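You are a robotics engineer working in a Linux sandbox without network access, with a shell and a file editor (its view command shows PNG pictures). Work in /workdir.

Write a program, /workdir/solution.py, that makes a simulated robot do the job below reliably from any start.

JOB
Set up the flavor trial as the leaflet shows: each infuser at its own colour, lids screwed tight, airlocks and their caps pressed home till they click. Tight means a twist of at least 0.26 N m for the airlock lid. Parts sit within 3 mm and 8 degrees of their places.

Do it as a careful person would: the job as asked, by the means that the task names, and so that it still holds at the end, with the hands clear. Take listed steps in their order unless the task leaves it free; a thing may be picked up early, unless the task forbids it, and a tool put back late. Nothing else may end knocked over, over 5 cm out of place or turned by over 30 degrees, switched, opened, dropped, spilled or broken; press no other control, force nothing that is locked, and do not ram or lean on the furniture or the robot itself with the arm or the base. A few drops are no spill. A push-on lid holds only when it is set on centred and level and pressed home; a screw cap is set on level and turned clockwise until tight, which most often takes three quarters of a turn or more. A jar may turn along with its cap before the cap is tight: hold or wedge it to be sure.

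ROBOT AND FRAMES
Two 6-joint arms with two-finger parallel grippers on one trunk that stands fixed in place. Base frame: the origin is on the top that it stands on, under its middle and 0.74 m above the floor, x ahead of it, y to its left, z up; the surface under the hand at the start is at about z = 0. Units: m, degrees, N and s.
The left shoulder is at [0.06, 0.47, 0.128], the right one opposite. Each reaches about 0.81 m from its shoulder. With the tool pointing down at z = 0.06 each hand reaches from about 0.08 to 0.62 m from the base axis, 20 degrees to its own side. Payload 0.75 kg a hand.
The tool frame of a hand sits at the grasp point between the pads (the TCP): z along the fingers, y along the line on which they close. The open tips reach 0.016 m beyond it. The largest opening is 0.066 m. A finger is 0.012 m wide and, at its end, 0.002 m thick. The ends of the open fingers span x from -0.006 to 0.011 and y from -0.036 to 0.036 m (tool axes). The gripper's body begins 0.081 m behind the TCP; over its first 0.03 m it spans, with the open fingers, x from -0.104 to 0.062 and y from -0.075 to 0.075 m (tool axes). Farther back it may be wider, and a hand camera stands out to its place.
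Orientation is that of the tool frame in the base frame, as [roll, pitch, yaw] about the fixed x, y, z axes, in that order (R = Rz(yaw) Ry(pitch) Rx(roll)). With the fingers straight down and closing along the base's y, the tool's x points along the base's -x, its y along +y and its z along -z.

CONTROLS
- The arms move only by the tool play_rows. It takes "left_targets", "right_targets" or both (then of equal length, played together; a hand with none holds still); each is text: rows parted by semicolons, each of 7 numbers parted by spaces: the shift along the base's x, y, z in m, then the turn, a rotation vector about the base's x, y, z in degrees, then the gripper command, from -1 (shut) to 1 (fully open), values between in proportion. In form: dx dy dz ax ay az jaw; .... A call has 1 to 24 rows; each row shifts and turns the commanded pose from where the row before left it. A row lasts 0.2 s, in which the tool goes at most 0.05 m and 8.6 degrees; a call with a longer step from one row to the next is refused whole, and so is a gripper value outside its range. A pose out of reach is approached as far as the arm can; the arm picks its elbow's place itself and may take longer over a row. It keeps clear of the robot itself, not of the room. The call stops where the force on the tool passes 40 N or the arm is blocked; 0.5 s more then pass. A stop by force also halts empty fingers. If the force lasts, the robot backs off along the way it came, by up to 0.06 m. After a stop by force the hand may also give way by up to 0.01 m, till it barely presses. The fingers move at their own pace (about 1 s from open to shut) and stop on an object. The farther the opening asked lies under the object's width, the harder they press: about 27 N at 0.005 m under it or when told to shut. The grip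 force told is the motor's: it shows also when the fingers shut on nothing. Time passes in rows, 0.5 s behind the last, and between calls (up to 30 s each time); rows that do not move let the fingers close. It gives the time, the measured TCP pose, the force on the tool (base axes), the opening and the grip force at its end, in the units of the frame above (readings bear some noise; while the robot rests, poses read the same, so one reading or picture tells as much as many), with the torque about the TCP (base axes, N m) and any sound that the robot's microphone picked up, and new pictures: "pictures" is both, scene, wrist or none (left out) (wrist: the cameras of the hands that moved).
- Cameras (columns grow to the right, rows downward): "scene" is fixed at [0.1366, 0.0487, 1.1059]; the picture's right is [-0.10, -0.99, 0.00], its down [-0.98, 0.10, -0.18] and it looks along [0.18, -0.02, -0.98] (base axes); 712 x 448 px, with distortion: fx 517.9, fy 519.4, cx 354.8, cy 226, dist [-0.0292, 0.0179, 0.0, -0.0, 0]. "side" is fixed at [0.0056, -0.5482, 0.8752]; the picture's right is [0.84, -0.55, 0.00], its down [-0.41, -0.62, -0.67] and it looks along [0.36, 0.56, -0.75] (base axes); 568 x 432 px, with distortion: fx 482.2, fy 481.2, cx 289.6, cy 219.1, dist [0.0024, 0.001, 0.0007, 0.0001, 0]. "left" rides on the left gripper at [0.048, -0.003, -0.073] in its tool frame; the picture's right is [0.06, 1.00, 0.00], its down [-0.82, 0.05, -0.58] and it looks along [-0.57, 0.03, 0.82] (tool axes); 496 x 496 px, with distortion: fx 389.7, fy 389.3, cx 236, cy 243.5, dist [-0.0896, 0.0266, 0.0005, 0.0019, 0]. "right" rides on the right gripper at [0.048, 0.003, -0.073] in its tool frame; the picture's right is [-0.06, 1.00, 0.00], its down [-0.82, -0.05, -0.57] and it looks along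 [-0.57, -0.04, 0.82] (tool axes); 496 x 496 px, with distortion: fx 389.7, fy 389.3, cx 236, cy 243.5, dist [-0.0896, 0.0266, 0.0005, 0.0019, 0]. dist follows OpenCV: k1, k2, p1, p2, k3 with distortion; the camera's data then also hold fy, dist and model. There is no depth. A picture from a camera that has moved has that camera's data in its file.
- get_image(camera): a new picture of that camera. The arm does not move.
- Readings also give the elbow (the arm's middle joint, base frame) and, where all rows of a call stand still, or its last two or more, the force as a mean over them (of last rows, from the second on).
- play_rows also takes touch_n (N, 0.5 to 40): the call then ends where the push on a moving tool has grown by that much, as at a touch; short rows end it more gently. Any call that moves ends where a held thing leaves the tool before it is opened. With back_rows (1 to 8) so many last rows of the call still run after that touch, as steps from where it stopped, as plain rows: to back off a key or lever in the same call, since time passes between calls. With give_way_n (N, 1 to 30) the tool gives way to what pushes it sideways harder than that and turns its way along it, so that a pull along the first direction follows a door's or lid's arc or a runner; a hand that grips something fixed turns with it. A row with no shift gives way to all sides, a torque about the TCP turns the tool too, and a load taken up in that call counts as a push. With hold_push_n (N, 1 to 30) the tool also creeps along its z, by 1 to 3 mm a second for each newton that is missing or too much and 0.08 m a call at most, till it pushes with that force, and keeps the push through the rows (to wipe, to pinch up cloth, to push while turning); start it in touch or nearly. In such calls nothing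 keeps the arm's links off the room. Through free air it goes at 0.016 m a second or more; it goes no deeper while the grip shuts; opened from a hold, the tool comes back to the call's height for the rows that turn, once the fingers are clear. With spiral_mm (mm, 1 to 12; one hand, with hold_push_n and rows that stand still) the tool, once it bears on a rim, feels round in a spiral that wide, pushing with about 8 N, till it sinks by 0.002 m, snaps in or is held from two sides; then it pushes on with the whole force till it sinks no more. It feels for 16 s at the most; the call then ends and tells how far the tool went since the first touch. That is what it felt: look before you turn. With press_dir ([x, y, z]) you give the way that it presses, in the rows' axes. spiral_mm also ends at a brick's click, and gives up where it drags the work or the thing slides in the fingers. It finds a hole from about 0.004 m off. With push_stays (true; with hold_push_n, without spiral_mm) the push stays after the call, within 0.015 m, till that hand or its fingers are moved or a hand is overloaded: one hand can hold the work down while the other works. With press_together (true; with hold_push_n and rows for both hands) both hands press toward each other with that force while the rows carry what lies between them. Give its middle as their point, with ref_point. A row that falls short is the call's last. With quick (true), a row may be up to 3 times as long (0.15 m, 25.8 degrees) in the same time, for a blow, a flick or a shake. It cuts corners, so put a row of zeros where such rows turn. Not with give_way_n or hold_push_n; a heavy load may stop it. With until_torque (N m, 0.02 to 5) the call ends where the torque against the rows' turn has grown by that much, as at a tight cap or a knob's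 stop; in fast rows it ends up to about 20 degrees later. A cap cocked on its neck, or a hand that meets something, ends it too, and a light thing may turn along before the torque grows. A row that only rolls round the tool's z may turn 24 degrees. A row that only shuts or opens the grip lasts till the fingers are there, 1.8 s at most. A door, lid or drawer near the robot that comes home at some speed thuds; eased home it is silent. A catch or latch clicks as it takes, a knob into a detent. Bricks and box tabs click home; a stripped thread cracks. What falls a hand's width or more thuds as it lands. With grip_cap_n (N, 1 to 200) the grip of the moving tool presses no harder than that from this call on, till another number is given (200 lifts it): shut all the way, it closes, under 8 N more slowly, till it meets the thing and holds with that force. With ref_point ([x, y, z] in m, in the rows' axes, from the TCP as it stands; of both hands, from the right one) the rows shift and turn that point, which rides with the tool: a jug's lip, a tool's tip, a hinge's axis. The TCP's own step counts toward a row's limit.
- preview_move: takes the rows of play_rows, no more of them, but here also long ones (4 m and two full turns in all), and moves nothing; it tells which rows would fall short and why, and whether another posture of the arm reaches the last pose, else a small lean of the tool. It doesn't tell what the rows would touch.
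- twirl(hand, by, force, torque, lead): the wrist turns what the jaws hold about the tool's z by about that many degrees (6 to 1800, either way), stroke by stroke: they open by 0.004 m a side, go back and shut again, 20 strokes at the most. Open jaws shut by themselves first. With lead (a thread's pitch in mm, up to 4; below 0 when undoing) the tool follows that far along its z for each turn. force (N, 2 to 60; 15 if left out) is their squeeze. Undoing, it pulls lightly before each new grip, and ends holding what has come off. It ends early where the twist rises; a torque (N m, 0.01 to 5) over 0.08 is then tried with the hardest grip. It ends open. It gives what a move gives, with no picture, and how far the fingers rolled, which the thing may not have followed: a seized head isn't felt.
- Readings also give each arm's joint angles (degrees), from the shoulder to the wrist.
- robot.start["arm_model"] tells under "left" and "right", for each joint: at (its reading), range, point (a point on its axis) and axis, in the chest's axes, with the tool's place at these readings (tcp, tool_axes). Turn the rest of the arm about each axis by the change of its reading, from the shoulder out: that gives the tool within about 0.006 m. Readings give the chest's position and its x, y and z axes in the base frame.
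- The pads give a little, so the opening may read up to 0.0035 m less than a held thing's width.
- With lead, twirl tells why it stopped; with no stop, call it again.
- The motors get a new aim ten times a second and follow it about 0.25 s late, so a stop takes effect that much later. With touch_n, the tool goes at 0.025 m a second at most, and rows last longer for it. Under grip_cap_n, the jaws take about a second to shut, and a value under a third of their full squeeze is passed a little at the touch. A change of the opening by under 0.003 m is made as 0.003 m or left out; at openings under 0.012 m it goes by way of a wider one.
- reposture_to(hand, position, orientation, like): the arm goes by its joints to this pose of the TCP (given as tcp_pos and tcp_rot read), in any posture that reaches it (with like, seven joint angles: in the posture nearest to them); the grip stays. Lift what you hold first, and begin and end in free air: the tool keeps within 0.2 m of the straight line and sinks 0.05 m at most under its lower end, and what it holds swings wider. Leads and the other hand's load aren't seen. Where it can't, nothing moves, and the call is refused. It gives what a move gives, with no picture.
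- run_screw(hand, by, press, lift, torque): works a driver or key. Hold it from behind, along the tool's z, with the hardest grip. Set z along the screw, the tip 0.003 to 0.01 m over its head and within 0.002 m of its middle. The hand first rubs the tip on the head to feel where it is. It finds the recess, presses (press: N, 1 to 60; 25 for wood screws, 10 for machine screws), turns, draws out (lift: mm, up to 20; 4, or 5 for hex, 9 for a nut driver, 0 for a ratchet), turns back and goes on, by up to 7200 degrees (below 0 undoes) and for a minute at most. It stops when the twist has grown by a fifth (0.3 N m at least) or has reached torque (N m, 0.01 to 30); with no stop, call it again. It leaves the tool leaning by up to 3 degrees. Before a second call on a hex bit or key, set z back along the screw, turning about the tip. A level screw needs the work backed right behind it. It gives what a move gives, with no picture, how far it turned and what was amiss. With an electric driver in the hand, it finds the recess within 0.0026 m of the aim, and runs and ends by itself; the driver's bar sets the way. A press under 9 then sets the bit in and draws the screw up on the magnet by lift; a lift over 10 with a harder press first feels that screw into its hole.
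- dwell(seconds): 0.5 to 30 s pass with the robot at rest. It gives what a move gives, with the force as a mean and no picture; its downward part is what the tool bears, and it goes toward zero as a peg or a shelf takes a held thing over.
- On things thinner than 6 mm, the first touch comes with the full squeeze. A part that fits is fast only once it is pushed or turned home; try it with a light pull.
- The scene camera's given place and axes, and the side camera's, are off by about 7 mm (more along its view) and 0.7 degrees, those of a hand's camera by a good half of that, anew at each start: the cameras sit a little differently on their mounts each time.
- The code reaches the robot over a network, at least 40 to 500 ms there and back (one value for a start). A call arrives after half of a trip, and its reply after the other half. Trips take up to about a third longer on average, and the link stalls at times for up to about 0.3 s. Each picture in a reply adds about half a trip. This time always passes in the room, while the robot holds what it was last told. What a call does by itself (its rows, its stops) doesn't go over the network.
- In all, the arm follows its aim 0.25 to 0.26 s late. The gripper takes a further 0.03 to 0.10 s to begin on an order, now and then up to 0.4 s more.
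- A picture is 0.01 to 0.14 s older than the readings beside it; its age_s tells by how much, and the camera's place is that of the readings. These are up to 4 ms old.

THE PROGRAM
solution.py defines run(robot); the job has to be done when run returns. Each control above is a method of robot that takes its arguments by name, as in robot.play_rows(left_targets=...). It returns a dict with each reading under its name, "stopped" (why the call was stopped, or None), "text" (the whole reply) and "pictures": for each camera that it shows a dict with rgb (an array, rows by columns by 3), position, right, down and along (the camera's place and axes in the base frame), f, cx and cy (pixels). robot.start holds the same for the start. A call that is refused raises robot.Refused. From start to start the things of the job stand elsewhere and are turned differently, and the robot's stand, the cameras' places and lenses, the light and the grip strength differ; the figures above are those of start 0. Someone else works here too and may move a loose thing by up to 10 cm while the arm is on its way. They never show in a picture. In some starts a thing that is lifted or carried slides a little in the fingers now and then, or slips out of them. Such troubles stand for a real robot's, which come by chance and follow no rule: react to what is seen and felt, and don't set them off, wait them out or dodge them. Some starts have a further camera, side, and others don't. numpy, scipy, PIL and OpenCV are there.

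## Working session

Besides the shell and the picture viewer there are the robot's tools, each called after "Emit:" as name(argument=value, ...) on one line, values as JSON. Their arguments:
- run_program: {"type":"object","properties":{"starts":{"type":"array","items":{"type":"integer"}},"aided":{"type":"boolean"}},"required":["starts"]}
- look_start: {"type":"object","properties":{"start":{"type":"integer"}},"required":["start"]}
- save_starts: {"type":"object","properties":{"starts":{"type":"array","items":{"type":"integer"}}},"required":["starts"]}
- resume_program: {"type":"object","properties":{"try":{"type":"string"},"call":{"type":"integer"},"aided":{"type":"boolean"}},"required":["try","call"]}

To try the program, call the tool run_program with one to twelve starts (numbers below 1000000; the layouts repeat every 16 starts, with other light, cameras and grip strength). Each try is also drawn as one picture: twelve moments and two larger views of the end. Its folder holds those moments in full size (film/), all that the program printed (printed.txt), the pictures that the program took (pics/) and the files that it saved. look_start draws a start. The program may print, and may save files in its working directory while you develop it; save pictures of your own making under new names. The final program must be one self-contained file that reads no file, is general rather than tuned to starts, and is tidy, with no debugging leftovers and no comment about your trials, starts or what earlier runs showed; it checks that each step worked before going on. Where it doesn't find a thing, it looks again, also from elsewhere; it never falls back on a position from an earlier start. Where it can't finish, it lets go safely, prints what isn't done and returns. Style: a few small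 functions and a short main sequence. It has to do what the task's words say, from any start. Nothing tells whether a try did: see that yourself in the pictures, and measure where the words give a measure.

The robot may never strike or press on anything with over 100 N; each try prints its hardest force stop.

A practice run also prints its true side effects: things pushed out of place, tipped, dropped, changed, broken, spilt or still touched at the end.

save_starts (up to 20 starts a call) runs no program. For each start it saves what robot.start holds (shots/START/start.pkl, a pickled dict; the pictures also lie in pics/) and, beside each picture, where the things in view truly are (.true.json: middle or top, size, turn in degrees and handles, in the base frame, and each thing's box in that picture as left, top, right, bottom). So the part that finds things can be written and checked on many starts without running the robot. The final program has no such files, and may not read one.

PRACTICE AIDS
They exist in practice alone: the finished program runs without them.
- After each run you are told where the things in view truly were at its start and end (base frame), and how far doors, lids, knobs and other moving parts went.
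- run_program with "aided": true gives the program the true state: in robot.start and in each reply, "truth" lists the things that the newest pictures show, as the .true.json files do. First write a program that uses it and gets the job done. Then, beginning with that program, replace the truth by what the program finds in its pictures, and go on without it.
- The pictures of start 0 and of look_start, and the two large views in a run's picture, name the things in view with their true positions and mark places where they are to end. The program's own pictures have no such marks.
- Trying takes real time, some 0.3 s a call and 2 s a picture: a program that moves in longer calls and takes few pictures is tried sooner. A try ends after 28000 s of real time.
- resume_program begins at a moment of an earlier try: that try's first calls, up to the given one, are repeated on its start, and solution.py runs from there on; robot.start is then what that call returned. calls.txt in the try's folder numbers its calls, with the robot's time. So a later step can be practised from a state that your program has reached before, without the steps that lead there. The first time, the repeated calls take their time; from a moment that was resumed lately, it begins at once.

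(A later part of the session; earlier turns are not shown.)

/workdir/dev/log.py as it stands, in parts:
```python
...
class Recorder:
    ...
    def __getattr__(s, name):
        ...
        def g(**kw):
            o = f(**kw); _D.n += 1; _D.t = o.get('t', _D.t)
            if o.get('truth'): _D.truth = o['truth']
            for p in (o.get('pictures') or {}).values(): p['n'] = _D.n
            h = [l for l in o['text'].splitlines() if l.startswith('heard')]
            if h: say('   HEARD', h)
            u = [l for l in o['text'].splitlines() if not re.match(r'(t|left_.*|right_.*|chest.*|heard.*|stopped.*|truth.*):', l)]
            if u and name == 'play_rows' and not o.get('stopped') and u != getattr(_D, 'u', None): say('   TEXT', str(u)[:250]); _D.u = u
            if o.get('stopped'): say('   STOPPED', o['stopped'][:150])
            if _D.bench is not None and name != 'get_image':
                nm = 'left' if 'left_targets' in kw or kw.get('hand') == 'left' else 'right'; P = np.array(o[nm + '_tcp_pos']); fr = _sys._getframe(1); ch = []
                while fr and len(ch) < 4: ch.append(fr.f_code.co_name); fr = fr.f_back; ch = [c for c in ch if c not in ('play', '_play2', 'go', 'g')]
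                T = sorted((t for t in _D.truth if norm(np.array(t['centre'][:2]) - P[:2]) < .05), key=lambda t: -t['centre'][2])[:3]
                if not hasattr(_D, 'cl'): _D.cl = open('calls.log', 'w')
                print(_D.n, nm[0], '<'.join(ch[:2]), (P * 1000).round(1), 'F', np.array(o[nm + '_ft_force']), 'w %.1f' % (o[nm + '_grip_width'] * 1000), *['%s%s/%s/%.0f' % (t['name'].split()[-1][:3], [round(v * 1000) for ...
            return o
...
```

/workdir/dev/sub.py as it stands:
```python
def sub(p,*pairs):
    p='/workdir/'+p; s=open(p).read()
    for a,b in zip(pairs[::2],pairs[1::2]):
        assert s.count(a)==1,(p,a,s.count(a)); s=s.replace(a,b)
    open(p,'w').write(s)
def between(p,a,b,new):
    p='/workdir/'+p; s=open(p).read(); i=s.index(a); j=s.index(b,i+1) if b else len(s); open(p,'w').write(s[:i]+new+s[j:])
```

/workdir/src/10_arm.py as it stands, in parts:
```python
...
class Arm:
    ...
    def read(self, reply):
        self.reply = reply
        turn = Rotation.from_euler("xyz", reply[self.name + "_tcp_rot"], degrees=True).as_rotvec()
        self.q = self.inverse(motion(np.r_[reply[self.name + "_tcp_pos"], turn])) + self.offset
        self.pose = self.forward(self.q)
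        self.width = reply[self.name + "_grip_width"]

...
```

Emit:
run_program(starts=[81,82,84,85,86,90,91,92,93,94], aided=true)

```text
start 81: the program ran to its end; ended at 1851 s after 1162 calls; force stops 0; side effects: none; picture: runs/047_start81/film.png
truly, at the start (base frame, m): jar holder middle [0.315, -0.015, 0.017], turned -86.0 degrees; trial jar middle [0.149, 0.249, 0.048], turned -17.0 degrees; ginger infuser middle [0.465, 0.281, 0.024], turned -133.0 degrees; airlock bell middle [0.337, -0.379, 0.019], turned -133.0 degrees; trial jar middle [0.285, 0.253, 0.048], turned 98.0 degrees; berry infuser middle [0.188, 0.359, 0.024], turned -174.0 degrees; airlock bell middle [0.279, -0.304, 0.019], turned -22.0 degrees; trial jar middle [0.384, 0.24, 0.048], turned -78.0 degrees; mint infuser middle [0.286, 0.352, 0.024], turned -90.0 degrees; airlock bell middle [0.45, -0.264, 0.019], turned -107.0 degrees; stick thermometer middle [0.405, -0.1, 0.067], turned -90.0 degrees; airlock lid middle [0.178, -0.232, 0.011], turned 15.0 degrees; airlock body middle [0.476, 0.148, 0.018], turned -61.0 degrees; airlock cap middle [0.112, 0.1, 0.006], turned 139.0 degrees; airlock lid middle [0.305, -0.238, 0.011], turned -90.0 degrees; airlock body middle [0.488, -0.069, 0.018], turned -17.0 degrees
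truly, at the end (base frame, m): jar holder middle [0.314, -0.015, 0.017], turned -86.0 degrees; trial jar middle [0.316, 0.008, 0.056], turned -113.0 degrees; ginger infuser middle [0.31, 0.103, 0.083], turned 136.0 degrees; airlock bell middle [0.323, -0.086, 0.154], turned -134.0 degrees; trial jar middle [0.31, 0.103, 0.056], turned 5.0 degrees; berry infuser middle [0.316, 0.009, 0.083], turned 174.0 degrees; airlock bell middle [0.318, 0.009, 0.154], turned -137.0 degrees; trial jar middle [0.323, -0.086, 0.056], turned 3.0 degrees; mint infuser middle [0.323, -0.086, 0.083], turned -68.0 degrees; airlock bell middle [0.308, 0.103, 0.154], turned 60.0 degrees; stick thermometer middle [0.406, -0.1, 0.067], turned -94.0 degrees; airlock lid middle [0.316, 0.008, 0.103], turned -146.0 degrees; airlock body middle [0.31, 0.103, 0.136], turned -150.0 degrees; airlock cap middle [0.31, 0.103, 0.173], turned 129.0 degrees; airlock lid middle [0.323, -0.086, 0.103], turned -10.0 degrees; airlock body middle [0.316, 0.008, 0.136], turned -96.0 degrees
Trying again: the right hand has met something
Trying again: the airlock body is not where it was
Trying again: the airlock body is not where it was
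Trying again: the airlock body is not where it was
Trying again: the airlock body is not where it was
Trying again: the airlock body is not where it was
Trying again: the right hand has met something
Trying again: the airlock cap is not where it was
Trying again: the airlock cap is not where it was

start 82: the program ran to its end; ended at 929 s after 552 calls; force stops 0; side effects: none; picture: runs/047_start82/film.png
truly, at the start (base frame, m): jar holder middle [0.33, -0.01, 0.017], turned -90.0 degrees; trial jar middle [0.139, 0.095, 0.048], turned 88.0 degrees; ginger infuser middle [0.517, 0.303, 0.024], turned 111.0 degrees; airlock bell middle [0.404, -0.053, 0.019], turned 117.0 degrees; trial jar middle [0.172, 0.298, 0.048], turned 62.0 degrees; berry infuser middle [0.369, 0.28, 0.024], turned -164.0 degrees; airlock bell middle [0.544, -0.291, 0.019], turned -175.0 degrees; trial jar middle [0.458, 0.216, 0.048], turned 141.0 degrees; mint infuser middle [0.38, 0.382, 0.024], turned 104.0 degrees; airlock bell middle [0.271, -0.35, 0.019], turned -154.0 degrees; stick thermometer middle [0.455, -0.1, 0.067], turned -90.0 degrees; airlock lid middle [0.22, -0.245, 0.011], turned -75.0 degrees; airlock body middle [0.487, -0.188, 0.018], turned 87.0 degrees; airlock cap middle [0.231, -0.014, 0.006], turned -95.0 degrees; airlock lid middle [0.355, -0.231, 0.011], turned -71.0 degrees; airlock body middle [0.275, 0.28, 0.018], turned 93.0 degrees
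truly, at the end (base frame, m): jar holder middle [0.33, -0.01, 0.017], turned -90.0 degrees; trial jar middle [0.334, -0.082, 0.056], turned 89.0 degrees; ginger infuser middle [0.333, 0.108, 0.083], turned 108.0 degrees; airlock bell middle [0.139, -0.1, 0.019], turned 117.0 degrees; trial jar middle [0.334, 0.108, 0.056], turned 62.0 degrees; berry infuser middle [0.334, 0.013, 0.083], turned -121.0 degrees; airlock bell middle [0.544, -0.291, 0.019], turned -175.0 degrees; trial jar middle [0.334, 0.013, 0.056], turned 142.0 degrees; mint infuser middle [0.334, -0.081, 0.083], turned -147.0 degrees; airlock bell middle [0.271, -0.35, 0.019], turned -154.0 degrees; stick thermometer middle [0.455, -0.1, 0.067], turned -90.0 degrees; airlock lid middle [0.329, 0.009, 0.109], turned -84.0 degrees; airlock body middle [0.487, -0.188, 0.018], turned 87.0 degrees; airlock cap middle [0.231, -0.014, 0.006], turned -95.0 degrees; airlock lid middle [0.159, 0.117, 0.011], turned -96.0 degrees; airlock body middle [0.275, 0.28, 0.018], turned 93.0 degrees
Trying again: the infuser is not where it was
Trying again: the lid did not stay in its place
Trying again: the infuser is not seen in its place
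Trying again: the infuser is not seen in its place
Trying again: the infuser is not seen in its place
Trying again: the infuser is not seen in its place
Trying again: the infuser is not seen in its place
Trying again: the infuser is not seen in its place
Trying again: the infuser is not seen in its place
Not done: lid, lid, lid, airlock cap, airlock cap, airlock cap, airlock body, airlock body, airlock body, airlock bell, airlock bell, airlock bell, thermometer

start 84: the program ran to its end; ended at 1604 s after 1091 calls; force stops 0; side effects: none; picture: runs/047_start84/film.png
truly, at the start (base frame, m): jar holder middle [0.361, 0.053, 0.017], turned -85.0 degrees; trial jar middle [0.124, -0.035, 0.048], turned 73.0 degrees; ginger infuser middle [0.538, 0.287, 0.024], turned 89.0 degrees; airlock bell middle [0.209, -0.098, 0.019], turned -151.0 degrees; trial jar middle [0.299, 0.294, 0.048], turned 162.0 degrees; berry infuser middle [0.196, 0.317, 0.024], turned -60.0 degrees; airlock bell middle [0.125, -0.253, 0.019], turned -154.0 degrees; trial jar middle [0.127, 0.122, 0.048], turned 58.0 degrees; mint infuser middle [0.414, 0.287, 0.024], turned 7.0 degrees; airlock bell middle [0.172, -0.164, 0.019], turned 46.0 degrees; stick thermometer middle [0.455, -0.05, 0.067], turned -90.0 degrees; airlock lid middle [0.267, -0.17, 0.011], turned -94.0 degrees; airlock body middle [0.267, 0.414, 0.018], turned -79.0 degrees; airlock cap middle [0.219, 0.128, 0.006], turned 114.0 degrees; airlock lid middle [0.356, -0.209, 0.011], turned -103.0 degrees; airlock body middle [0.534, -0.072, 0.018], turned 155.0 degrees
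truly, at the end (base frame, m): jar holder middle [0.359, 0.052, 0.017], turned -85.0 degrees; trial jar middle [0.368, -0.019, 0.056], turned 86.0 degrees; ginger infuser middle [0.352, 0.17, 0.083], turned -16.0 degrees; airlock bell middle [0.351, 0.168, 0.154], turned -139.0 degrees; trial jar middle [0.352, 0.17, 0.056], turned 57.0 degrees; berry infuser middle [0.361, 0.076, 0.082], turned -88.0 degrees; airlock bell middle [0.366, -0.019, 0.154], turned -34.0 degrees; trial jar middle [0.361, 0.075, 0.056], turned -57.0 degrees; mint infuser middle [0.368, -0.019, 0.083], turned -9.0 degrees; airlock bell middle [0.363, 0.076, 0.154], turned 122.0 degrees; stick thermometer middle [0.375, -0.086, 0.072], turned -90.0 degrees; airlock lid middle [0.352, 0.17, 0.103], turned -24.0 degrees; airlock body middle [0.352, 0.17, 0.136], turned 72.0 degrees; airlock cap middle [0.352, 0.17, 0.173], turned 112.0 degrees; airlock lid middle [0.368, -0.019, 0.103], turned -16.0 degrees; airlock body middle [0.368, -0.019, 0.136], turned 107.0 degrees
Trying again: the jar is not where it was
The flavor trial is set up.

start 85: the program ran to its end; ended at 1759 s after 945 calls; force stops 0; side effects: none; picture: runs/047_start85/film.png
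truly, at the start (base frame, m): jar holder middle [0.325, 0.024, 0.017], turned -95.0 degrees; trial jar middle [0.281, 0.271, 0.048], turned 16.0 degrees; ginger infuser middle [0.51, 0.406, 0.024], turned -179.0 degrees; airlock bell middle [0.582, -0.334, 0.019], turned 178.0 degrees; trial jar middle [0.064, 0.26, 0.048], turned -54.0 degrees; berry infuser middle [0.175, 0.33, 0.024], turned -79.0 degrees; airlock bell middle [0.29, -0.35, 0.019], turned -145.0 degrees; trial jar middle [0.172, 0.245, 0.048], turned -88.0 degrees; mint infuser middle [0.49, 0.281, 0.024], turned 171.0 degrees; airlock bell middle [0.44, -0.107, 0.019], turned -106.0 degrees; stick thermometer middle [0.42, -0.047, 0.067], turned -94.0 degrees; airlock lid middle [0.281, -0.204, 0.011], turned -94.0 degrees; airlock body middle [0.512, 0.01, 0.018], turned 40.0 degrees; airlock cap middle [0.221, 0.11, 0.006], turned 168.0 degrees; airlock lid middle [0.365, -0.192, 0.011], turned -86.0 degrees; airlock body middle [0.533, 0.186, 0.018], turned -136.0 degrees
truly, at the end (base frame, m): jar holder middle [0.324, 0.024, 0.017], turned -95.0 degrees; trial jar middle [0.339, 0.141, 0.056], turned -94.0 degrees; ginger infuser middle [0.338, 0.141, 0.083], turned 67.0 degrees; airlock bell middle [0.329, 0.046, 0.154], turned -110.0 degrees; trial jar middle [0.33, 0.047, 0.056], turned -158.0 degrees; berry infuser middle [0.33, 0.046, 0.082], turned -113.0 degrees; airlock bell middle [0.319, -0.049, 0.154], turned 1.0 degrees; trial jar middle [0.321, -0.048, 0.056], turned -13.0 degrees; mint infuser middle [0.321, -0.048, 0.083], turned 154.0 degrees; airlock bell middle [0.339, 0.142, 0.154], turned -172.0 degrees; stick thermometer middle [0.315, -0.115, 0.072], turned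 -94.0 degrees; airlock lid middle [0.321, -0.048, 0.103], turned -5.0 degrees; airlock body middle [0.33, 0.047, 0.136], turned -162.0 degrees; airlock cap middle [0.339, 0.141, 0.173], turned 167.0 degrees; airlock lid middle [0.33, 0.047, 0.103], turned -17.0 degrees; airlock body middle [0.339, 0.141, 0.136], turned -144.0 degrees
Trying again: the lid is not where it was
The flavor trial is set up.

start 86: the program ran to its end; ended at 1500 s after 961 calls; force stops 0; side effects: none; picture: runs/047_start86/film.png
truly, at the start (base frame, m): jar holder middle [0.37, 0.013, 0.017], turned -90.0 degrees; trial jar middle [0.127, 0.222, 0.048], turned 154.0 degrees; ginger infuser middle [0.495, 0.329, 0.024], turned 55.0 degrees; airlock bell middle [0.28, -0.12, 0.019], turned -124.0 degrees; trial jar middle [0.264, 0.468, 0.048], turned 89.0 degrees; berry infuser middle [0.234, 0.286, 0.024], turned -51.0 degrees; airlock bell middle [0.452, -0.275, 0.019], turned -162.0 degrees; trial jar middle [0.502, 0.214, 0.048], turned -93.0 degrees; mint infuser middle [0.392, 0.299, 0.024], turned -39.0 degrees; airlock bell middle [0.4, -0.247, 0.019], turned 143.0 degrees; stick thermometer middle [0.473, -0.073, 0.067], turned -97.0 degrees; airlock lid middle [0.171, -0.154, 0.011], turned -153.0 degrees; airlock body middle [0.315, 0.238, 0.018], turned -6.0 degrees; airlock cap middle [0.258, 0.155, 0.006], turned -83.0 degrees; airlock lid middle [0.276, -0.238, 0.011], turned -179.0 degrees; airlock body middle [0.49, -0.206, 0.018], turned -63.0 degrees
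truly, at the end (base frame, m): jar holder middle [0.369, 0.011, 0.017], turned -91.0 degrees; trial jar middle [0.373, 0.035, 0.056], turned 50.0 degrees; ginger infuser middle [0.374, 0.13, 0.083], turned -35.0 degrees; airlock bell middle [0.374, 0.129, 0.154], turned 138.0 degrees; trial jar middle [0.374, 0.129, 0.056], turned -7.0 degrees; berry infuser middle [0.373, 0.036, 0.083], turned -36.0 degrees; airlock bell middle [0.37, -0.063, 0.154], turned 84.0 degrees; trial jar middle [0.372, -0.061, 0.056], turned 124.0 degrees; mint infuser middle [0.371, -0.06, 0.082], turned -11.0 degrees; airlock bell middle [0.372, 0.035, 0.154], turned -32.0 degrees; stick thermometer middle [0.371, -0.128, 0.072], turned -76.0 degrees; airlock lid middle [0.373, 0.035, 0.103], turned -98.0 degrees; airlock body middle [0.374, 0.129, 0.136], turned 27.0 degrees; airlock cap middle [0.374, 0.129, 0.173], turned -80.0 degrees; airlock lid middle [0.372, -0.061, 0.103], turned -97.0 degrees; airlock body middle [0.372, -0.061, 0.136], turned -43.0 degrees
The flavor trial is set up.

start 90: the program ran to its end; ended at 1763 s after 1017 calls; force stops 0; side effects: none; picture: runs/047_start90/film.png
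truly, at the start (base frame, m): jar holder middle [0.359, 0.054, 0.017], turned -95.0 degrees; trial jar middle [0.138, 0.222, 0.048], turned -179.0 degrees; ginger infuser middle [0.496, 0.319, 0.024], turned -126.0 degrees; airlock bell middle [0.059, -0.136, 0.019], turned 97.0 degrees; trial jar middle [0.583, 0.243, 0.048], turned -53.0 degrees; berry infuser middle [0.242, 0.306, 0.024], turned -81.0 degrees; airlock bell middle [0.148, -0.295, 0.019], turned -78.0 degrees; trial jar middle [0.395, 0.336, 0.048], turned -30.0 degrees; mint infuser middle [0.343, 0.461, 0.024], turned -98.0 degrees; airlock bell middle [0.354, -0.302, 0.019], turned -6.0 degrees; stick thermometer middle [0.48, -0.018, 0.067], turned -89.0 degrees; airlock lid middle [0.252, -0.219, 0.011], turned 149.0 degrees; airlock body middle [0.521, -0.109, 0.018], turned 176.0 degrees; airlock cap middle [0.147, 0.072, 0.006], turned 10.0 degrees; airlock lid middle [0.344, -0.208, 0.011], turned -99.0 degrees; airlock body middle [0.431, -0.18, 0.018], turned 166.0 degrees
truly, at the end (base frame, m): jar holder middle [0.358, 0.053, 0.017], turned -96.0 degrees; trial jar middle [0.354, -0.019, 0.056], turned 42.0 degrees; ginger infuser middle [0.373, 0.17, 0.083], turned 152.0 degrees; airlock bell middle [0.372, 0.169, 0.154], turned 95.0 degrees; trial jar middle [0.364, 0.076, 0.056], turned -155.0 degrees; berry infuser middle [0.364, 0.076, 0.082], turned 177.0 degrees; airlock bell middle [0.363, 0.078, 0.154], turned 173.0 degrees; trial jar middle [0.373, 0.17, 0.056], turned -126.0 degrees; mint infuser middle [0.354, -0.019, 0.082], turned -82.0 degrees; airlock bell middle [0.353, -0.019, 0.154], turned 149.0 degrees; stick thermometer middle [0.348, -0.086, 0.072],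 turned -89.0 degrees; airlock lid middle [0.354, -0.019, 0.103], turned -127.0 degrees; airlock body middle [0.364, 0.076, 0.136], turned 150.0 degrees; airlock cap middle [0.364, 0.076, 0.173], turned 156.0 degrees; airlock lid middle [0.364, 0.076, 0.103], turned 37.0 degrees; airlock body middle [0.354, -0.019, 0.136], turned 141.0 degrees
The flavor trial is set up.

start 91: the program ran to its end; ended at 1974 s after 1042 calls; force stops 0; side effects: none; picture: runs/047_start91/film.png
truly, at the start (base frame, m): jar holder middle [0.28, -0.01, 0.017], turned -90.0 degrees; trial jar middle [0.189, -0.09, 0.048], turned -112.0 degrees; ginger infuser middle [0.523, 0.257, 0.024], turned -47.0 degrees; airlock bell middle [0.178, -0.182, 0.019], turned -142.0 degrees; trial jar middle [0.37, 0.31, 0.048], turned -4.0 degrees; berry infuser middle [0.139, 0.33, 0.024], turned 22.0 degrees; airlock bell middle [0.355, -0.137, 0.019], turned 59.0 degrees; trial jar middle [0.385, 0.194, 0.048], turned -32.0 degrees; mint infuser middle [0.294, 0.24, 0.024], turned -154.0 degrees; airlock bell middle [0.469, -0.085, 0.019], turned -45.0 degrees; stick thermometer middle [0.405, -0.1, 0.067], turned -90.0 degrees; airlock lid middle [0.075, -0.164, 0.011], turned 87.0 degrees; airlock body middle [0.362, 0.031, 0.018], turned 162.0 degrees; airlock cap middle [0.136, 0.121, 0.006], turned -71.0 degrees; airlock lid middle [0.17, -0.262, 0.011], turned 118.0 degrees; airlock body middle [0.464, 0.109, 0.018], turned -151.0 degrees
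truly, at the end (base frame, m): jar holder middle [0.278, -0.012, 0.017], turned -90.0 degrees; trial jar middle [0.282, -0.083, 0.056], turned 154.0 degrees; airlock bell middle [0.281, -0.084, 0.154], turned -138.0 degrees; trial jar middle [0.282, 0.106, 0.056], turned -90.0 degrees; berry infuser middle [0.283, 0.012, 0.083], turned 27.0 degrees; trial jar middle [0.282, 0.011, 0.056], turned -30.0 degrees; mint infuser middle [0.281, -0.083, 0.082], turned -130.0 degrees; airlock bell middle [0.282, 0.105, 0.154], turned -37.0 degrees; stick thermometer middle [0.282, -0.151, 0.072], turned -59.0 degrees; airlock lid middle [0.282, 0.106, 0.103], turned 176.0 degrees; airlock body middle [0.282, 0.106, 0.136], turned 44.0 degrees; airlock cap middle [0.282, 0.106, 0.173], turned -71.0 degrees; airlock lid middle [0.282, 0.011, 0.103], turned -59.0 degrees; airlock body middle [0.282, 0.011, 0.136], turned 119.0 degrees; airlock cap middle [0.282, 0.011, 0.173], turned 120.0 degrees; airlock lid middle [0.282, -0.083, 0.103], turned -21.0 degrees
The flavor trial is set up.

start 92: the program ran to its end; ended at 1472 s after 979 calls; force stops 0; side effects: none; picture: runs/047_start92/film.png
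truly, at the start (base frame, m): jar holder middle [0.291, -0.011, 0.017], turned -90.0 degrees; trial jar middle [0.111, 0.317, 0.048], turned 90.0 degrees; ginger infuser middle [0.371, 0.258, 0.024], turned -18.0 degrees; airlock bell middle [0.192, -0.193, 0.019], turned -38.0 degrees; trial jar middle [0.098, 0.193, 0.048], turned -2.0 degrees; berry infuser middle [0.234, 0.373, 0.024], turned -11.0 degrees; airlock bell middle [0.09, -0.271, 0.019], turned -167.0 degrees; trial jar middle [0.185, 0.224, 0.048], turned -102.0 degrees; mint infuser middle [0.386, 0.388, 0.024], turned -152.0 degrees; airlock bell middle [0.201, -0.367, 0.019], turned -73.0 degrees; stick thermometer middle [0.389, -0.045, 0.067], turned -91.0 degrees; airlock lid middle [0.055, -0.134, 0.011], turned 95.0 degrees; airlock body middle [0.476, 0.134, 0.018], turned -13.0 degrees; airlock cap middle [0.105, 0.006, 0.006], turned 6.0 degrees; airlock lid middle [0.31, -0.263, 0.011], turned -109.0 degrees; airlock body middle [0.475, 0.248, 0.018], turned -124.0 degrees
truly, at the end (base frame, m): jar holder middle [0.29, -0.012, 0.017], turned -90.0 degrees; trial jar middle [0.294, 0.106, 0.056], turned -5.0 degrees; ginger infuser middle [0.294, 0.106, 0.083], turned -121.0 degrees; airlock bell middle [0.293, 0.104, 0.154], turned 67.0 degrees; trial jar middle [0.294, -0.084, 0.056], turned -63.0 degrees; berry infuser middle [0.294, 0.012, 0.083], turned 111.0 degrees; airlock bell middle [0.294, 0.011, 0.154], turned -68.0 degrees; trial jar middle [0.295, 0.011, 0.056], turned 176.0 degrees; mint infuser middle [0.294, -0.084, 0.082], turned -151.0 degrees; airlock bell middle [0.291, -0.084, 0.154], turned 41.0 degrees; stick thermometer middle [0.293, -0.151, 0.072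], turned -88.0 degrees; airlock lid middle [0.294, 0.106, 0.103], turned 69.0 degrees; airlock body middle [0.295, 0.011, 0.136], turned 169.0 degrees; airlock cap middle [0.295, 0.011, 0.173], turned 128.0 degrees; airlock lid middle [0.294, -0.084, 0.103], turned -18.0 degrees; airlock body middle [0.294, 0.106, 0.136], turned 32.0 degrees
Trying again: a part slipped out of the right hand
Trying again: the airlock bell is not where it was
The flavor trial is set up.

start 93: the program ran to its end; ended at 1386 s after 923 calls; force stops 0; side effects: none; picture: runs/047_start93/film.png
truly, at the start (base frame, m): jar holder middle [0.356, 0.0, 0.017], turned -89.0 degrees; trial jar middle [0.182, 0.176, 0.048], turned -23.0 degrees; ginger infuser middle [0.584, 0.286, 0.024], turned 57.0 degrees; airlock bell middle [0.23, -0.206, 0.019], turned -86.0 degrees; trial jar middle [0.243, -0.088, 0.048], turned 104.0 degrees; berry infuser middle [0.26, 0.296, 0.024], turned 88.0 degrees; airlock bell middle [0.451, -0.348, 0.019], turned -50.0 degrees; trial jar middle [0.521, 0.183, 0.048], turned 6.0 degrees; mint infuser middle [0.351, 0.237, 0.024], turned 171.0 degrees; airlock bell middle [0.341, -0.342, 0.019], turned 31.0 degrees; stick thermometer middle [0.455, -0.1, 0.067], turned -90.0 degrees; airlock lid middle [0.093, -0.22, 0.011], turned 82.0 degrees; airlock body middle [0.507, -0.161, 0.018], turned 125.0 degrees; airlock cap middle [0.254, 0.054, 0.006], turned -72.0 degrees; airlock lid middle [0.348, -0.266, 0.011], turned -165.0 degrees; airlock body middle [0.527, 0.063, 0.018], turned -131.0 degrees
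truly, at the end (base frame, m): jar holder middle [0.355, -0.002, 0.017], turned -89.0 degrees; trial jar middle [0.358, 0.021, 0.056], turned -123.0 degrees; ginger infuser middle [0.357, 0.117, 0.083], turned -37.0 degrees; trial jar middle [0.359, -0.074, 0.056], turned 117.0 degrees; berry infuser middle [0.359, 0.021, 0.083], turned 111.0 degrees; airlock bell middle [0.358, -0.074, 0.154], turned -48.0 degrees; trial jar middle [0.357, 0.117, 0.056], turned -4.0 degrees; mint infuser middle [0.359, -0.074, 0.083], turned -177.0 degrees; airlock bell middle [0.357, 0.021, 0.154], turned -141.0 degrees; stick thermometer middle [0.36, -0.14, 0.072], turned -90.0 degrees; airlock lid middle [0.357, 0.117, 0.103], turned -103.0 degrees; airlock body middle [0.359, -0.074, 0.136], turned 164.0 degrees; airlock cap middle [0.357, 0.117, 0.173], turned -71.0 degrees; airlock lid middle [0.359, -0.074, 0.103], turned -78.0 degrees; airlock body middle [0.358, 0.021, 0.136], turned -161.0 degrees; airlock cap middle [0.358, 0.021, 0.173], turned -22.0 degrees
The flavor trial is set up.

start 94: the program ran to its end; ended at 1609 s after 1092 calls; force stops 0; side effects: none; picture: runs/047_start94/film.png
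truly, at the start (base frame, m): jar holder middle [0.341, 0.06, 0.017], turned -92.0 degrees; trial jar middle [0.109, 0.22, 0.048], turned -16.0 degrees; ginger infuser middle [0.434, 0.269, 0.024], turned 5.0 degrees; airlock bell middle [0.13, -0.222, 0.019], turned -30.0 degrees; trial jar middle [0.101, 0.307, 0.048], turned 180.0 degrees; berry infuser middle [0.332, 0.399, 0.024], turned -88.0 degrees; airlock bell middle [0.44, -0.284, 0.019], turned 2.0 degrees; trial jar middle [0.245, 0.26, 0.048], turned -163.0 degrees; mint infuser middle [0.507, 0.436, 0.024], turned -145.0 degrees; airlock bell middle [0.19, -0.225, 0.019], turned 66.0 degrees; stick thermometer middle [0.426, -0.034, 0.067], turned -90.0 degrees; airlock lid middle [0.259, -0.167, 0.011], turned -47.0 degrees; airlock body middle [0.501, -0.006, 0.018], turned -20.0 degrees; airlock cap middle [0.235, 0.179, 0.006], turned 43.0 degrees; airlock lid middle [0.367, -0.161, 0.011], turned -97.0 degrees; airlock body middle [0.523, 0.141, 0.018], turned -33.0 degrees
truly, at the end (base frame, m): jar holder middle [0.34, 0.058, 0.017], turned -93.0 degrees; trial jar middle [0.341, -0.014, 0.056], turned 115.0 degrees; ginger infuser middle [0.35, 0.177, 0.083], turned -81.0 degrees; airlock bell middle [0.348, 0.174, 0.154], turned -28.0 degrees; trial jar middle [0.349, 0.176, 0.056], turned 87.0 degrees; berry infuser middle [0.346, 0.08, 0.082], turned 165.0 degrees; airlock bell middle [0.342, -0.012, 0.154], turned -6.0 degrees; trial jar middle [0.345, 0.081, 0.056], turned 84.0 degrees; mint infuser middle [0.341, -0.014, 0.082], turned 121.0 degrees; airlock bell middle [0.344, 0.082, 0.154], turned -62.0 degrees; stick thermometer middle [0.338, -0.081, 0.072], turned -89.0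 degrees; airlock lid middle [0.341, -0.014, 0.103], turned 39.0 degrees; airlock body middle [0.341, -0.014, 0.136], turned -93.0 degrees; airlock cap middle [0.349, 0.176, 0.173], turned 37.0 degrees; airlock lid middle [0.345, 0.081, 0.103], turned 29.0 degrees; airlock body middle [0.349, 0.176, 0.136], turned 60.0 degrees
Trying again: the jar is not where it was
The flavor trial is set up.
```

```bash
cd /workdir; grep -n "MISHAP\|FELL SHORT\|TEXT\|Traceback\|^.*END" runs/047_start8[12]/dev.txt | cut -c1-260 | head -40; tail -25 runs/047_start81/dev.txt | cut -c1-220
```

```text
runs/047_start81/dev.txt:1:[1]    TEXT ["left joints allow a turn about the tool's z of: [170.0, -170.0]"]
runs/047_start81/dev.txt:2:[3]    TEXT ["right joints allow a turn about the tool's z of: [150.0, -190.0]"]
runs/047_start81/dev.txt:3:[4]    TEXT ["right joints allow a turn about the tool's z of: [170.0, -170.0]"]
runs/047_start81/dev.txt:26:[7]    TEXT ["left joints allow a turn about the tool's z of: [160.0, -180.0]"]
runs/047_start81/dev.txt:29:[11]    TEXT ["left joints allow a turn about the tool's z of: [140.0, -200.0]"]
runs/047_start81/dev.txt:31:[14]    TEXT ["left joints allow a turn about the tool's z of: [240.0, -100.0]"]
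runs/047_start81/dev.txt:33:[17]    TEXT ["left joints allow a turn about the tool's z of: [190.0, -150.0]"]
runs/047_start81/dev.txt:35:[20]    TEXT ["left joints allow a turn about the tool's z of: [110.0, -230.0]"]
runs/047_start81/dev.txt:37:[23]    TEXT ["left joints allow a turn about the tool's z of: [240.0, -100.0]"]
runs/047_start81/dev.txt:39:[26]    TEXT ["left joints allow a turn about the tool's z of: [170.0, -170.0]"]
runs/047_start81/dev.txt:40:[27]    TEXT ["left joints allow a turn about the tool's z of: [180.0, -170.0]"]
runs/047_start81/dev.txt:42:[29]    TEXT ["left joints allow a turn about the tool's z of: [170.0, -170.0]"]
runs/047_start81/dev.txt:43:[32]    TEXT ["right joints allow a turn about the tool's z of: [180.0, -160.0]"]
runs/047_start81/dev.txt:46:[36]    TEXT ["right joints allow a turn about the tool's z of: [210.0, -140.0]"]
runs/047_start81/dev.txt:48:[39]    TEXT ["right joints allow a turn about the tool's z of: [100.0, -240.0]"]
runs/047_start81/dev.txt:50:[42]    TEXT ["right joints allow a turn about the tool's z of: [150.0, -190.0]"]
runs/047_start81/dev.txt:52:[45]    TEXT ["right joints allow a turn about the tool's z of: [230.0, -110.0]"]
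runs/047_start81/dev.txt:54:[48]    TEXT ["right joints allow a turn about the tool's z of: [100.0, -240.0]"]
runs/047_start81/dev.txt:56:[51]    TEXT ["right joints allow a turn about the tool's z of: [170.0, -170.0]"]
runs/047_start81/dev.txt:81:[65]    TEXT ["left joints allow a turn about the tool's z of: [170.0, -170.0]"]
runs/047_start81/dev.txt:86:[71]    TEXT ["right joints allow a turn about the tool's z of: [170.0, -170.0]"]
runs/047_start81/dev.txt:105:[82]    TEXT ["left joints allow a turn about the tool's z of: [260.0, -80.0]"]
runs/047_start81/dev.txt:106:[83]    TEXT ["left joints allow a turn about the tool's z of: [280.0, -60.0]"]
runs/047_start81/dev.txt:112:[91]    TEXT ["left joints allow a turn about the tool's z of: [270.0, -70.0]"]
runs/047_start81/dev.txt:138:[187]    TEXT ["left joints allow a turn about the tool's z of: [260.0, -90.0]"]
runs/047_start81/dev.txt:139:[188]    TEXT ["left joints allow a turn about the tool's z of: [250.0, -90.0]"]
runs/047_start81/dev.txt:145:[195]    TEXT ["left joints allow a turn about the tool's z of: [270.0, -70.0]"]
runs/047_start81/dev.txt:148:[198]    TEXT ["left joints allow a turn about the tool's z of: [270.0, -80.0]"]
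runs/047_start81/dev.txt:149:[202]    TEXT ["left joints allow a turn about the tool's z of: [270.0, -70.0]"]
runs/047_start81/dev.txt:152:[208]    TEXT ["left joints allow a turn about the tool's z of: [270.0, -80.0]"]
runs/047_start81/dev.txt:154:[212]    TEXT ["left joints allow a turn about the tool's z of: [270.0, -70.0]"]
runs/047_start81/dev.txt:155:[218]    TEXT ["left joints allow a turn about the tool's z of: [270.0, -80.0]"]
runs/047_start81/dev.txt:156:[221]    TEXT ["left joints allow a turn about the tool's z of: [270.0, -70.0]"]
runs/047_start81/dev.txt:162:[229]    TEXT ["left joints allow a turn about the tool's z of: [170.0, -170.0]"]
runs/047_start81/dev.txt:168:[237]    TEXT ["left joints allow a turn about the tool's z of: [100.0, -240.0]"]
runs/047_start81/dev.txt:169:[238]    TEXT ["left joints allow a turn about the tool's z of: [20.0, -320.0]"]
runs/047_start81/dev.txt:172:[242]    TEXT ["left joints allow a turn about the tool's z of: [10.0, -330.0]"]
runs/047_start81/dev.txt:184:[287]    TEXT ["left joints allow a turn about the tool's z of: [90.0, -250.0]"]
runs/047_start81/dev.txt:185:[288]    TEXT ["left joints allow a turn about the tool's z of: [170.0, -170.0]"]
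runs/047_start81/dev.txt:191:[299]    TEXT ["left joints allow a turn about the tool's z of: [280.0, -60.0]"]
[1143] pick_up airlock cap right slot 2 tilt -42 head -97 open 58 cost 2.0 turn True at [ 379.8 -406.7   21. ]
[1144]    TEXT ["right joints allow a turn about the tool's z of: [30.0, -310.0]"]
[1146]   fit examine cap 0.20/1.00 moved [11.   4.2  0.5] tilt 86.2
[1146] !!! MISHAP the airlock cap is not where it was
[1146] === recover
[1149]    TEXT ["right joints allow a turn about the tool's z of: [150.0, -190.0]"]
[1150]    TEXT ["right joints allow a turn about the tool's z of: [170.0, -170.0]"]
[1152]   fit check_holder holder 0.62/0.44 moved [ 0.7 -0.5 -0.6] tilt 0.0 | err [-1.4  1.5 -0.6] tilt 0
[1152]   fit check_holder holder 0.62/0.44 moved [ 0.8 -0.6 -0.6] tilt 0.0 | err [-1.4  1.5 -0.6] tilt 0
[1152] spot -> holder 0.14 [360. 118.]
[1152]   fit check_holder holder 0.07/1.00 moved [-0.8  1.1 -0.1] tilt 0.0
[1152] === advance airlock cap t 1830
[1153] spot -> airlock cap 0.20 [ 404. -398.]
[1153] spot -> airlock cap 0.40 [ 405.7 -403.4] fallen
[1156]   fit <genexpr> cap 0.48/1.00 moved [-21.5  -7.9  -0.8] tilt 87.0
[1156]   fit inspect cap 0.36/1.00 moved [-0.  -1.1 -0.3] tilt 87.6
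[1156] spot -> airlock cap 0.32 [ 388. -472.]
[1156] spot -> airlock cap 0.79 [ 384.  -473.6] fallen
[1159]   fit <genexpr> cap 0.48/1.00 moved [-4.8 -8.9  0.3] tilt 86.3
[1159]   fit inspect cap 0.50/1.00 moved [-0.2 -0.   0. ] tilt 85.9
[1159] pick_up airlock cap right slot 2 tilt -42 head 97 open 58 cost 2.0 turn True at [ 379.  -477.    21.6]
[1160]    TEXT ["right joints allow a turn about the tool's z of: [310.0, -30.0]"]
[1162]   fit examine cap 0.16/1.00 moved [12.7 -1.9 -2.6] tilt 87.4
[1162] !!! MISHAP the airlock cap is not where it was
[1162] END t 1851 real 1972 cpu 171 mem 448
```

```bash
cd /workdir && grep -h TEXT runs/047_*/dev.txt | grep -v "joints allow a turn about the tool's z of: \[[-0-9., ]*\]\"\]$" | cut -c1-250 | sort | uniq -c | sort -rn | head; grep -h "FELL" runs/047_*/dev.txt | head; sed -i '/ TEXT /d' runs/047_*/dev.txt; python3 - <<'E'
exec(open('/workdir/dev/sub.py').read())
sub('dev/log.py',"r'(t|left_.*|","r'(t|.*joints allow.*|left_.*|")
E
grep -n "MISHAP\|===\|pick_up\|set_down" runs/047_start81/dev.txt | sed -n '30,200p' | cut -c1-200
```

```text
[892]    FELL SHORT park [-85.8 236.3 -21.8]
276:[593] === advance lid t 871
301:[656] === advance airlock body t 977
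302:[656] pick_up airlock body left slot 0 tilt -70 head 3 open 51 cost 5.1 turn True at [474.8 149.4  15.4]
307:[665] pick_up -> airlock body left slot 0 tilt -70 head 5 open 51 cost 4.5 turn True at [474.8 150.5  17.6] F [-2.4  0.1  3.1] Mz 0.15 w 35.0 g 18 grasp off [4.1 0.  7. ]
315:[684] === advance airlock body t 1016
327:[697] === advance airlock body t 1035
328:[697] pick_up airlock body right slot 2 tilt -70 head 97 open 51 cost 5.2 turn True at [ 357.3 -288.    16.9]
335:[711] pick_up -> airlock body right slot 2 tilt -70 head 97 open 51 cost 4.4 turn True at [ 356.8 -288.3   17.3] F [ 0.1 -0.2  4.2] Mz 0.09 w 33.9 g 19 grasp off [4.  0.  5.8]
343:[728] === advance airlock body t 1082
355:[742] === advance airlock body t 1102
356:[742] pick_up airlock body right slot 1 tilt -70 head 48 open 51 cost 21.6 turn True at [487.4 -69.5  15.2]
360:[752] !!! MISHAP the right hand has met something
361:[752] === recover
366:[758] === advance airlock body t 1126
367:[758] pick_up airlock body right slot 1 tilt 90 head -132 open 51 cost 27.4 turn False at [487.2 -68.8  17.2]
372:[768] pick_up -> airlock body right slot 1 tilt 90 head -132 open 51 cost 20.4 turn False at [484.8 -71.7  16.3] F [-9.4 -7.5  0.7] Mz 0.02 w 34.2 g 18 grasp off [4.1 0.  2.7]
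373:[768] set_down airlock body
375:[779] === advance airlock body t 1182
376:[779] pick_up airlock body right slot 1 tilt -42 head -150 open 51 cost 2.0 turn True at [ 100.  -120.    17.5]
378:[783] !!! MISHAP the airlock body is not where it was
379:[783] === recover
384:[790] === advance airlock body t 1207
395:[795] pick_up airlock body right slot 1 tilt -55 head 16 open 51 cost 6.4 turn True at [ 72.1 -36.2  10.8]
397:[802] !!! MISHAP the airlock body is not where it was
398:[802] === recover
403:[808] === advance airlock body t 1255
415:[813] pick_up airlock body right slot 1 tilt -55 head 16 open 44 cost 8.2 turn True at [ 73.1 -35.4  11.2]
417:[820] !!! MISHAP the airlock body is not where it was
418:[820] === recover
423:[826] === advance airlock body t 1303
444:[834] pick_up airlock body right slot 1 tilt -55 head 14 open 44 cost 8.0 turn True at [ 71.9 -35.7   9.1]
446:[841] !!! MISHAP the airlock body is not where it was
447:[841] === recover
452:[847] === advance airlock body t 1356
475:[861] pick_up airlock body right slot 1 tilt -55 head 90 open 44 cost 91.1 turn True at [ 605.3 -505.9   16.8]
477:[864] !!! MISHAP the airlock body is not where it was
478:[864] === recover
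483:[870] === advance airlock body t 1411
489:[875] pick_up airlock body right slot 1 tilt -42 head -131 open 44 cost 11.1 turn True at [ 54.7 -48.5  18.5]
493:[886] !!! MISHAP the right hand has met something
494:[886] === recover
500:[894] === advance airlock body t 1459
501:[894] pick_up airlock body left slot 1 tilt -42 head -124 open 44 cost 8.7 turn True at [ 55.3 -51.7  18.5]
506:[906] pick_up -> airlock body left slot 1 tilt -42 head -124 open 44 cost 7.6 turn True at [ 56.1 -49.5  19.5] F [ 2.1 -1.3  3.7] Mz -0.02 w 34.7 g 18 grasp off [4.8 0.  7. ]
514:[926] === advance airlock body t 1507
525:[942] === advance airlock bell t 1531
526:[942] pick_up airlock bell right slot 2 tilt 0 head 10 open 37 cost 1.7 turn True at [ 336.7 -380.5   19.1]
532:[953] pick_up -> airlock bell right slot 2 tilt -0 head 10 open 37 cost 0.9 turn True at [ 336.9 -379.7   19.4] F [ 0.5 -0.7  4. ] Mz 0.01 w 19.3 g 18 grasp off [2.6 0.  9.2]
540:[973] === advance airlock bell t 1574
541:[973] pick_up airlock bell right slot 1 tilt -24 head 40 open 37 cost 2.7 turn True at [ 277.9 -304.2   17.4]
546:[981] pick_up -> airlock bell right slot 1 tilt -24 head 40 open 37 cost 2.0 turn True at [ 279.9 -303.1   18.3] F [2.1 1.4 2.7] Mz -0.03 w 19.9 g 18 grasp off [ 2.6  0.  10. ]
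554:[1001] === advance airlock bell t 1610
555:[1001] pick_up airlock bell right slot 0 tilt 36 head -100 open 37 cost 5.3 turn True at [ 450.  -264.    18.8]
560:[1010] pick_up -> airlock bell right slot 0 tilt 36 head -100 open 37 cost 4.5 turn True at [ 448.9 -265.5   16.2] F [5.1 3.8 0.2] Mz 0.07 w 19.6 g 17 grasp off [2.7 0.  7.5]
568:[1027] === advance airlock cap t 1646
569:[1027] pick_up airlock cap left slot 1 tilt -12 head -80 open 58 cost 2.2 turn True at [168.   22.    5.6]
574:[1039] pick_up -> airlock cap left slot 1 tilt -12 head -80 open 58 cost 1.2 turn True at [166.2  21.7   7.6] F [0.4 2.4 4.3] Mz -0.06 w 40.6 g 18 grasp off [2.1 0.  8.9]
588:[1075] === advance airlock cap t 1711
597:[1089] === advance airlock cap t 1731
598:[1089] pick_up airlock cap left slot 0 tilt 12 head -60 open 58 cost 1.5 turn True at [112.  102.    5.6]
603:[1099] pick_up -> airlock cap left slot 0 tilt 12 head -60 open 58 cost 0.6 turn True at [109.4 100.9   8. ] F [-0.5 -1.4  5.6] Mz 0.07 w 40.9 g 18 grasp off [0.6 0.  9.2]
611:[1115] === advance airlock cap t 1765
619:[1127] === advance airlock cap t 1780
620:[1127] pick_up airlock cap right slot 2 tilt -42 head -97 open 58 cost 2.0 turn True at [ 380.6 -406.8   20.7]
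622:[1133] !!! MISHAP the airlock cap is not where it was
623:[1133] === recover
628:[1139] === advance airlock cap t 1804
633:[1143] pick_up airlock cap right slot 2 tilt -42 head -97 open 58 cost 2.0 turn True at [ 379.8 -406.7   21. ]
635:[1146] !!! MISHAP the airlock cap is not where it was
636:[1146] === recover
641:[1152] === advance airlock cap t 1830
650:[1159] pick_up airlock cap right slot 2 tilt -42 head 97 open 58 cost 2.0 turn True at [ 379.  -477.    21.6]
652:[1162] !!! MISHAP the airlock cap is not where it was
```

```bash
cd /workdir && grep -l "FELL" runs/047_*/dev.txt; sed -n '356,400p;483,500p' runs/047_start81/dev.txt | cut -c1-200; sed -n '50,100p' runs/047_start81/dev.txt | grep -i "cap" | cut -c1-200
```

```text
runs/047_start81/dev.txt
[742] pick_up airlock body right slot 1 tilt -70 head 48 open 51 cost 21.6 turn True at [487.4 -69.5  15.2]
[745]   fit examine body 0.55/1.00 moved [-0.3  0.3  2.4] tilt 89.5 | err [-0.9 -0.1 -0.4] tilt 90
[751]   fit examine body 0.59/1.00 moved [ 0.   0.3 -0.4] tilt 89.7 | err [-0.8  0.2 -0.8] tilt 90
[751]   fit examine body 0.42/0.99 moved [-0.  -0.1  0.1] tilt 90.8 | err [-17.6 -18.5  -0.6] tilt 90
[752] !!! MISHAP the right hand has met something
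[752] === recover
[758]   fit check_holder holder 0.61/0.44 moved [ 1.6 -0.  -0.5] tilt 0.0 | err [-1.3  1.5 -0.5] tilt 0
[758]   fit check_holder holder 0.61/0.44 moved [ 1.6 -0.1 -0.6] tilt 0.0 | err [-1.3  1.5 -0.6] tilt 0
[758] spot -> holder 0.38 [312. -14.]
[758]   fit check_holder holder 0.46/1.00 moved [ 0.6  0.1 -0.9] tilt 0.0 | err [-1.4  1.1 -0.9] tilt 0
[758] === advance airlock body t 1126
[758] pick_up airlock body right slot 1 tilt 90 head -132 open 51 cost 27.4 turn False at [487.2 -68.8  17.2]
[762]   fit examine body 0.49/0.86 moved [-2.2 -2.6 -1.2] tilt 91.7 | err [-3.1 -2.5 -2. ] tilt 90
[766]   fit examine body 0.46/0.85 moved [-0.2 -0.2  0.3] tilt 91.2 | err [-3.2 -2.7 -1.7] tilt 90
[766]   fit examine body 0.43/1.00 moved [0.1 0.2 0.4] tilt 88.1 | err [-19.8 -21.2  -1.9] tilt 90
[767] reach_in -> [ 0.4 -2.2 -0. ] F [2.5 0.3 3.2] Mz -0.10 w 51.5 g 0
[768] pick_up -> airlock body right slot 1 tilt 90 head -132 open 51 cost 20.4 turn False at [484.8 -71.7  16.3] F [-9.4 -7.5  0.7] Mz 0.02 w 34.2 g 18 grasp off [4.1 0.  2.7]
[768] set_down airlock body
[772]   fit see_held body 0.28/0.82 moved [-1.3 -0.2  0.1] tilt 90.5 | err [-1.4  2.2  1.6] tilt 89
[779] === advance airlock body t 1182
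[779] pick_up airlock body right slot 1 tilt -42 head -150 open 51 cost 2.0 turn True at [ 100.  -120.    17.5]
[783]   fit examine body 0.25/0.99 moved [ 22.  -11.7  -0.3] tilt 94.2
[783] !!! MISHAP the airlock body is not where it was
[783] === recover
[790]   fit check_holder holder 0.61/0.44 moved [ 1.6 -0.  -0.5] tilt 0.0 | err [-1.3  1.6 -0.5] tilt 0
[790]   fit check_holder holder 0.62/0.44 moved [ 1.6 -0.  -0.5] tilt 0.0 | err [-1.3  1.5 -0.5] tilt 0
[790] spot -> holder 0.38 [312. -14.]
[790]   fit check_holder holder 0.46/1.00 moved [ 0.6  0.1 -1. ] tilt 0.0 | err [-1.4  1.1 -1. ] tilt 0
[790] === advance airlock body t 1207
[791] spot -> airlock body 0.67 [ 24.2 -69.5]
[791] spot -> airlock body 0.55 [ 33.9 -79. ] fallen
[795]   fit <genexpr> body 0.50/0.33 moved [-4.3  1.2  0.4] tilt 89.0 | err [-4.3  2.2 -0.1] tilt 90
[795]   fit <genexpr> body 0.49/0.33 moved [-3.8  0.7  0.6] tilt 89.1 | err [-3.8  1.7  0.1] tilt 90
[795]   fit <genexpr> body 0.48/0.56 moved [ 14.7  17.8 -10.2] tilt 59.5 | err [14.7 18.8 -3.4] tilt 90
[795]   fit <genexpr> body 0.51/0.47 moved [ 14.3  13.9 -13.6] tilt 53.9 | err [14.3 14.9 -6.9] tilt 90
[795]   fit <genexpr> body 0.51/0.47 moved [ 16.8  13.4 -13.5] tilt 55.1 | err [16.8 14.4 -6.7] tilt 90
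[795]   fit <genexpr> body 0.58/0.23 moved [-0.2  4.7 -1.1] tilt 121.2 | err [-0.2  5.7 15.6] tilt 90
[795]   fit <genexpr> body 0.51/0.28 moved [ 3.7  1.4 -1.8] tilt 120.0 | err [ 3.7  2.4 14.8] tilt 90
[795]   fit inspect body 0.51/0.47 moved [-0.2 -0.1 -0.3] tilt 52.8 | err [14.1 14.8 -7.2] tilt 90
[795] pick_up airlock body right slot 1 tilt -55 head 16 open 51 cost 6.4 turn True at [ 72.1 -36.2  10.8]
[802]   fit examine body 0.25/1.00 moved [ 8.5  9.8 -5.3] tilt 58.2 | err [ 22.6  24.5 -12.5] tilt 90
[802] !!! MISHAP the airlock body is not where it was
[802] === recover
[808]   fit check_holder holder 0.61/0.44 moved [ 1.6 -0.  -0.5] tilt 0.0 | err [-1.3  1.5 -0.5] tilt 0
[808]   fit check_holder holder 0.62/0.44 moved [ 1.6 -0.  -0.6] tilt 0.0 | err [-1.3  1.5 -0.6] tilt 0
[870] === advance airlock body t 1411
[871] spot -> airlock body 0.33 [ 93.3 -96.6]
[871] spot -> airlock body 0.25 [ 92.1 -97.1] fallen
[875]   fit <genexpr> body 0.53/0.89 moved [-25.3  11.6   0.7] tilt 91.0 | err [-3.3  2.6  0.2] tilt 90
[875]   fit <genexpr> body 0.53/0.89 moved [-25.3  11.6   0.8] tilt 91.2 | err [-3.3  2.6  0.3] tilt 90
[875]   fit inspect body 0.53/0.89 moved [-0.  -0.1  0.3] tilt 91.2 | err [-3.3  2.5  0.5] tilt 90
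[875] pick_up airlock body right slot 1 tilt -42 head -131 open 44 cost 11.1 turn True at [ 54.7 -48.5  18.5]
[879]   fit examine body 0.57/1.00 moved [ 0.5 -3.4  0.6] tilt 89.8 | err [-2.8 -0.9  1.1] tilt 90
[884]   fit examine body 0.59/1.00 moved [ 0.1  0.1 -0.6] tilt 89.8 | err [-2.7 -0.7  0.5] tilt 90
[884]   fit examine body 0.35/1.00 moved [-1.8 -1.7 -1.2] tilt 89.2 | err [15.9 12.  -0.6] tilt 90
[886] !!! MISHAP the right hand has met something
[886] === recover
[892]    FELL SHORT park [-85.8 236.3 -21.8]
[894]   fit check_holder holder 0.61/0.44 moved [ 1.6 -0.  -0.5] tilt 0.0 | err [-1.3  1.5 -0.5] tilt 0
[894]   fit check_holder holder 0.62/0.44 moved [ 1.6 -0.  -0.6] tilt 0.0 | err [-1.3  1.5 -0.6] tilt 0
[894] spot -> holder 0.38 [312. -14.]
[894]   fit check_holder holder 0.46/1.00 moved [ 0.6  0.1 -1. ] tilt 0.0 | err [-1.4  1.1 -1. ] tilt 0
[894] === advance airlock body t 1459
[79]   fit <genexpr> cap 0.47/1.00 moved [-7.5 -2.8 -0.5] tilt 85.1
[79]   fit <genexpr> cap 0.45/1.00 moved [-7.3 -2.8 -0.6] tilt 85.2
[79]   fit inspect cap 0.48/1.00 moved [ 0.1  0.  -0.1] tilt 84.8
```

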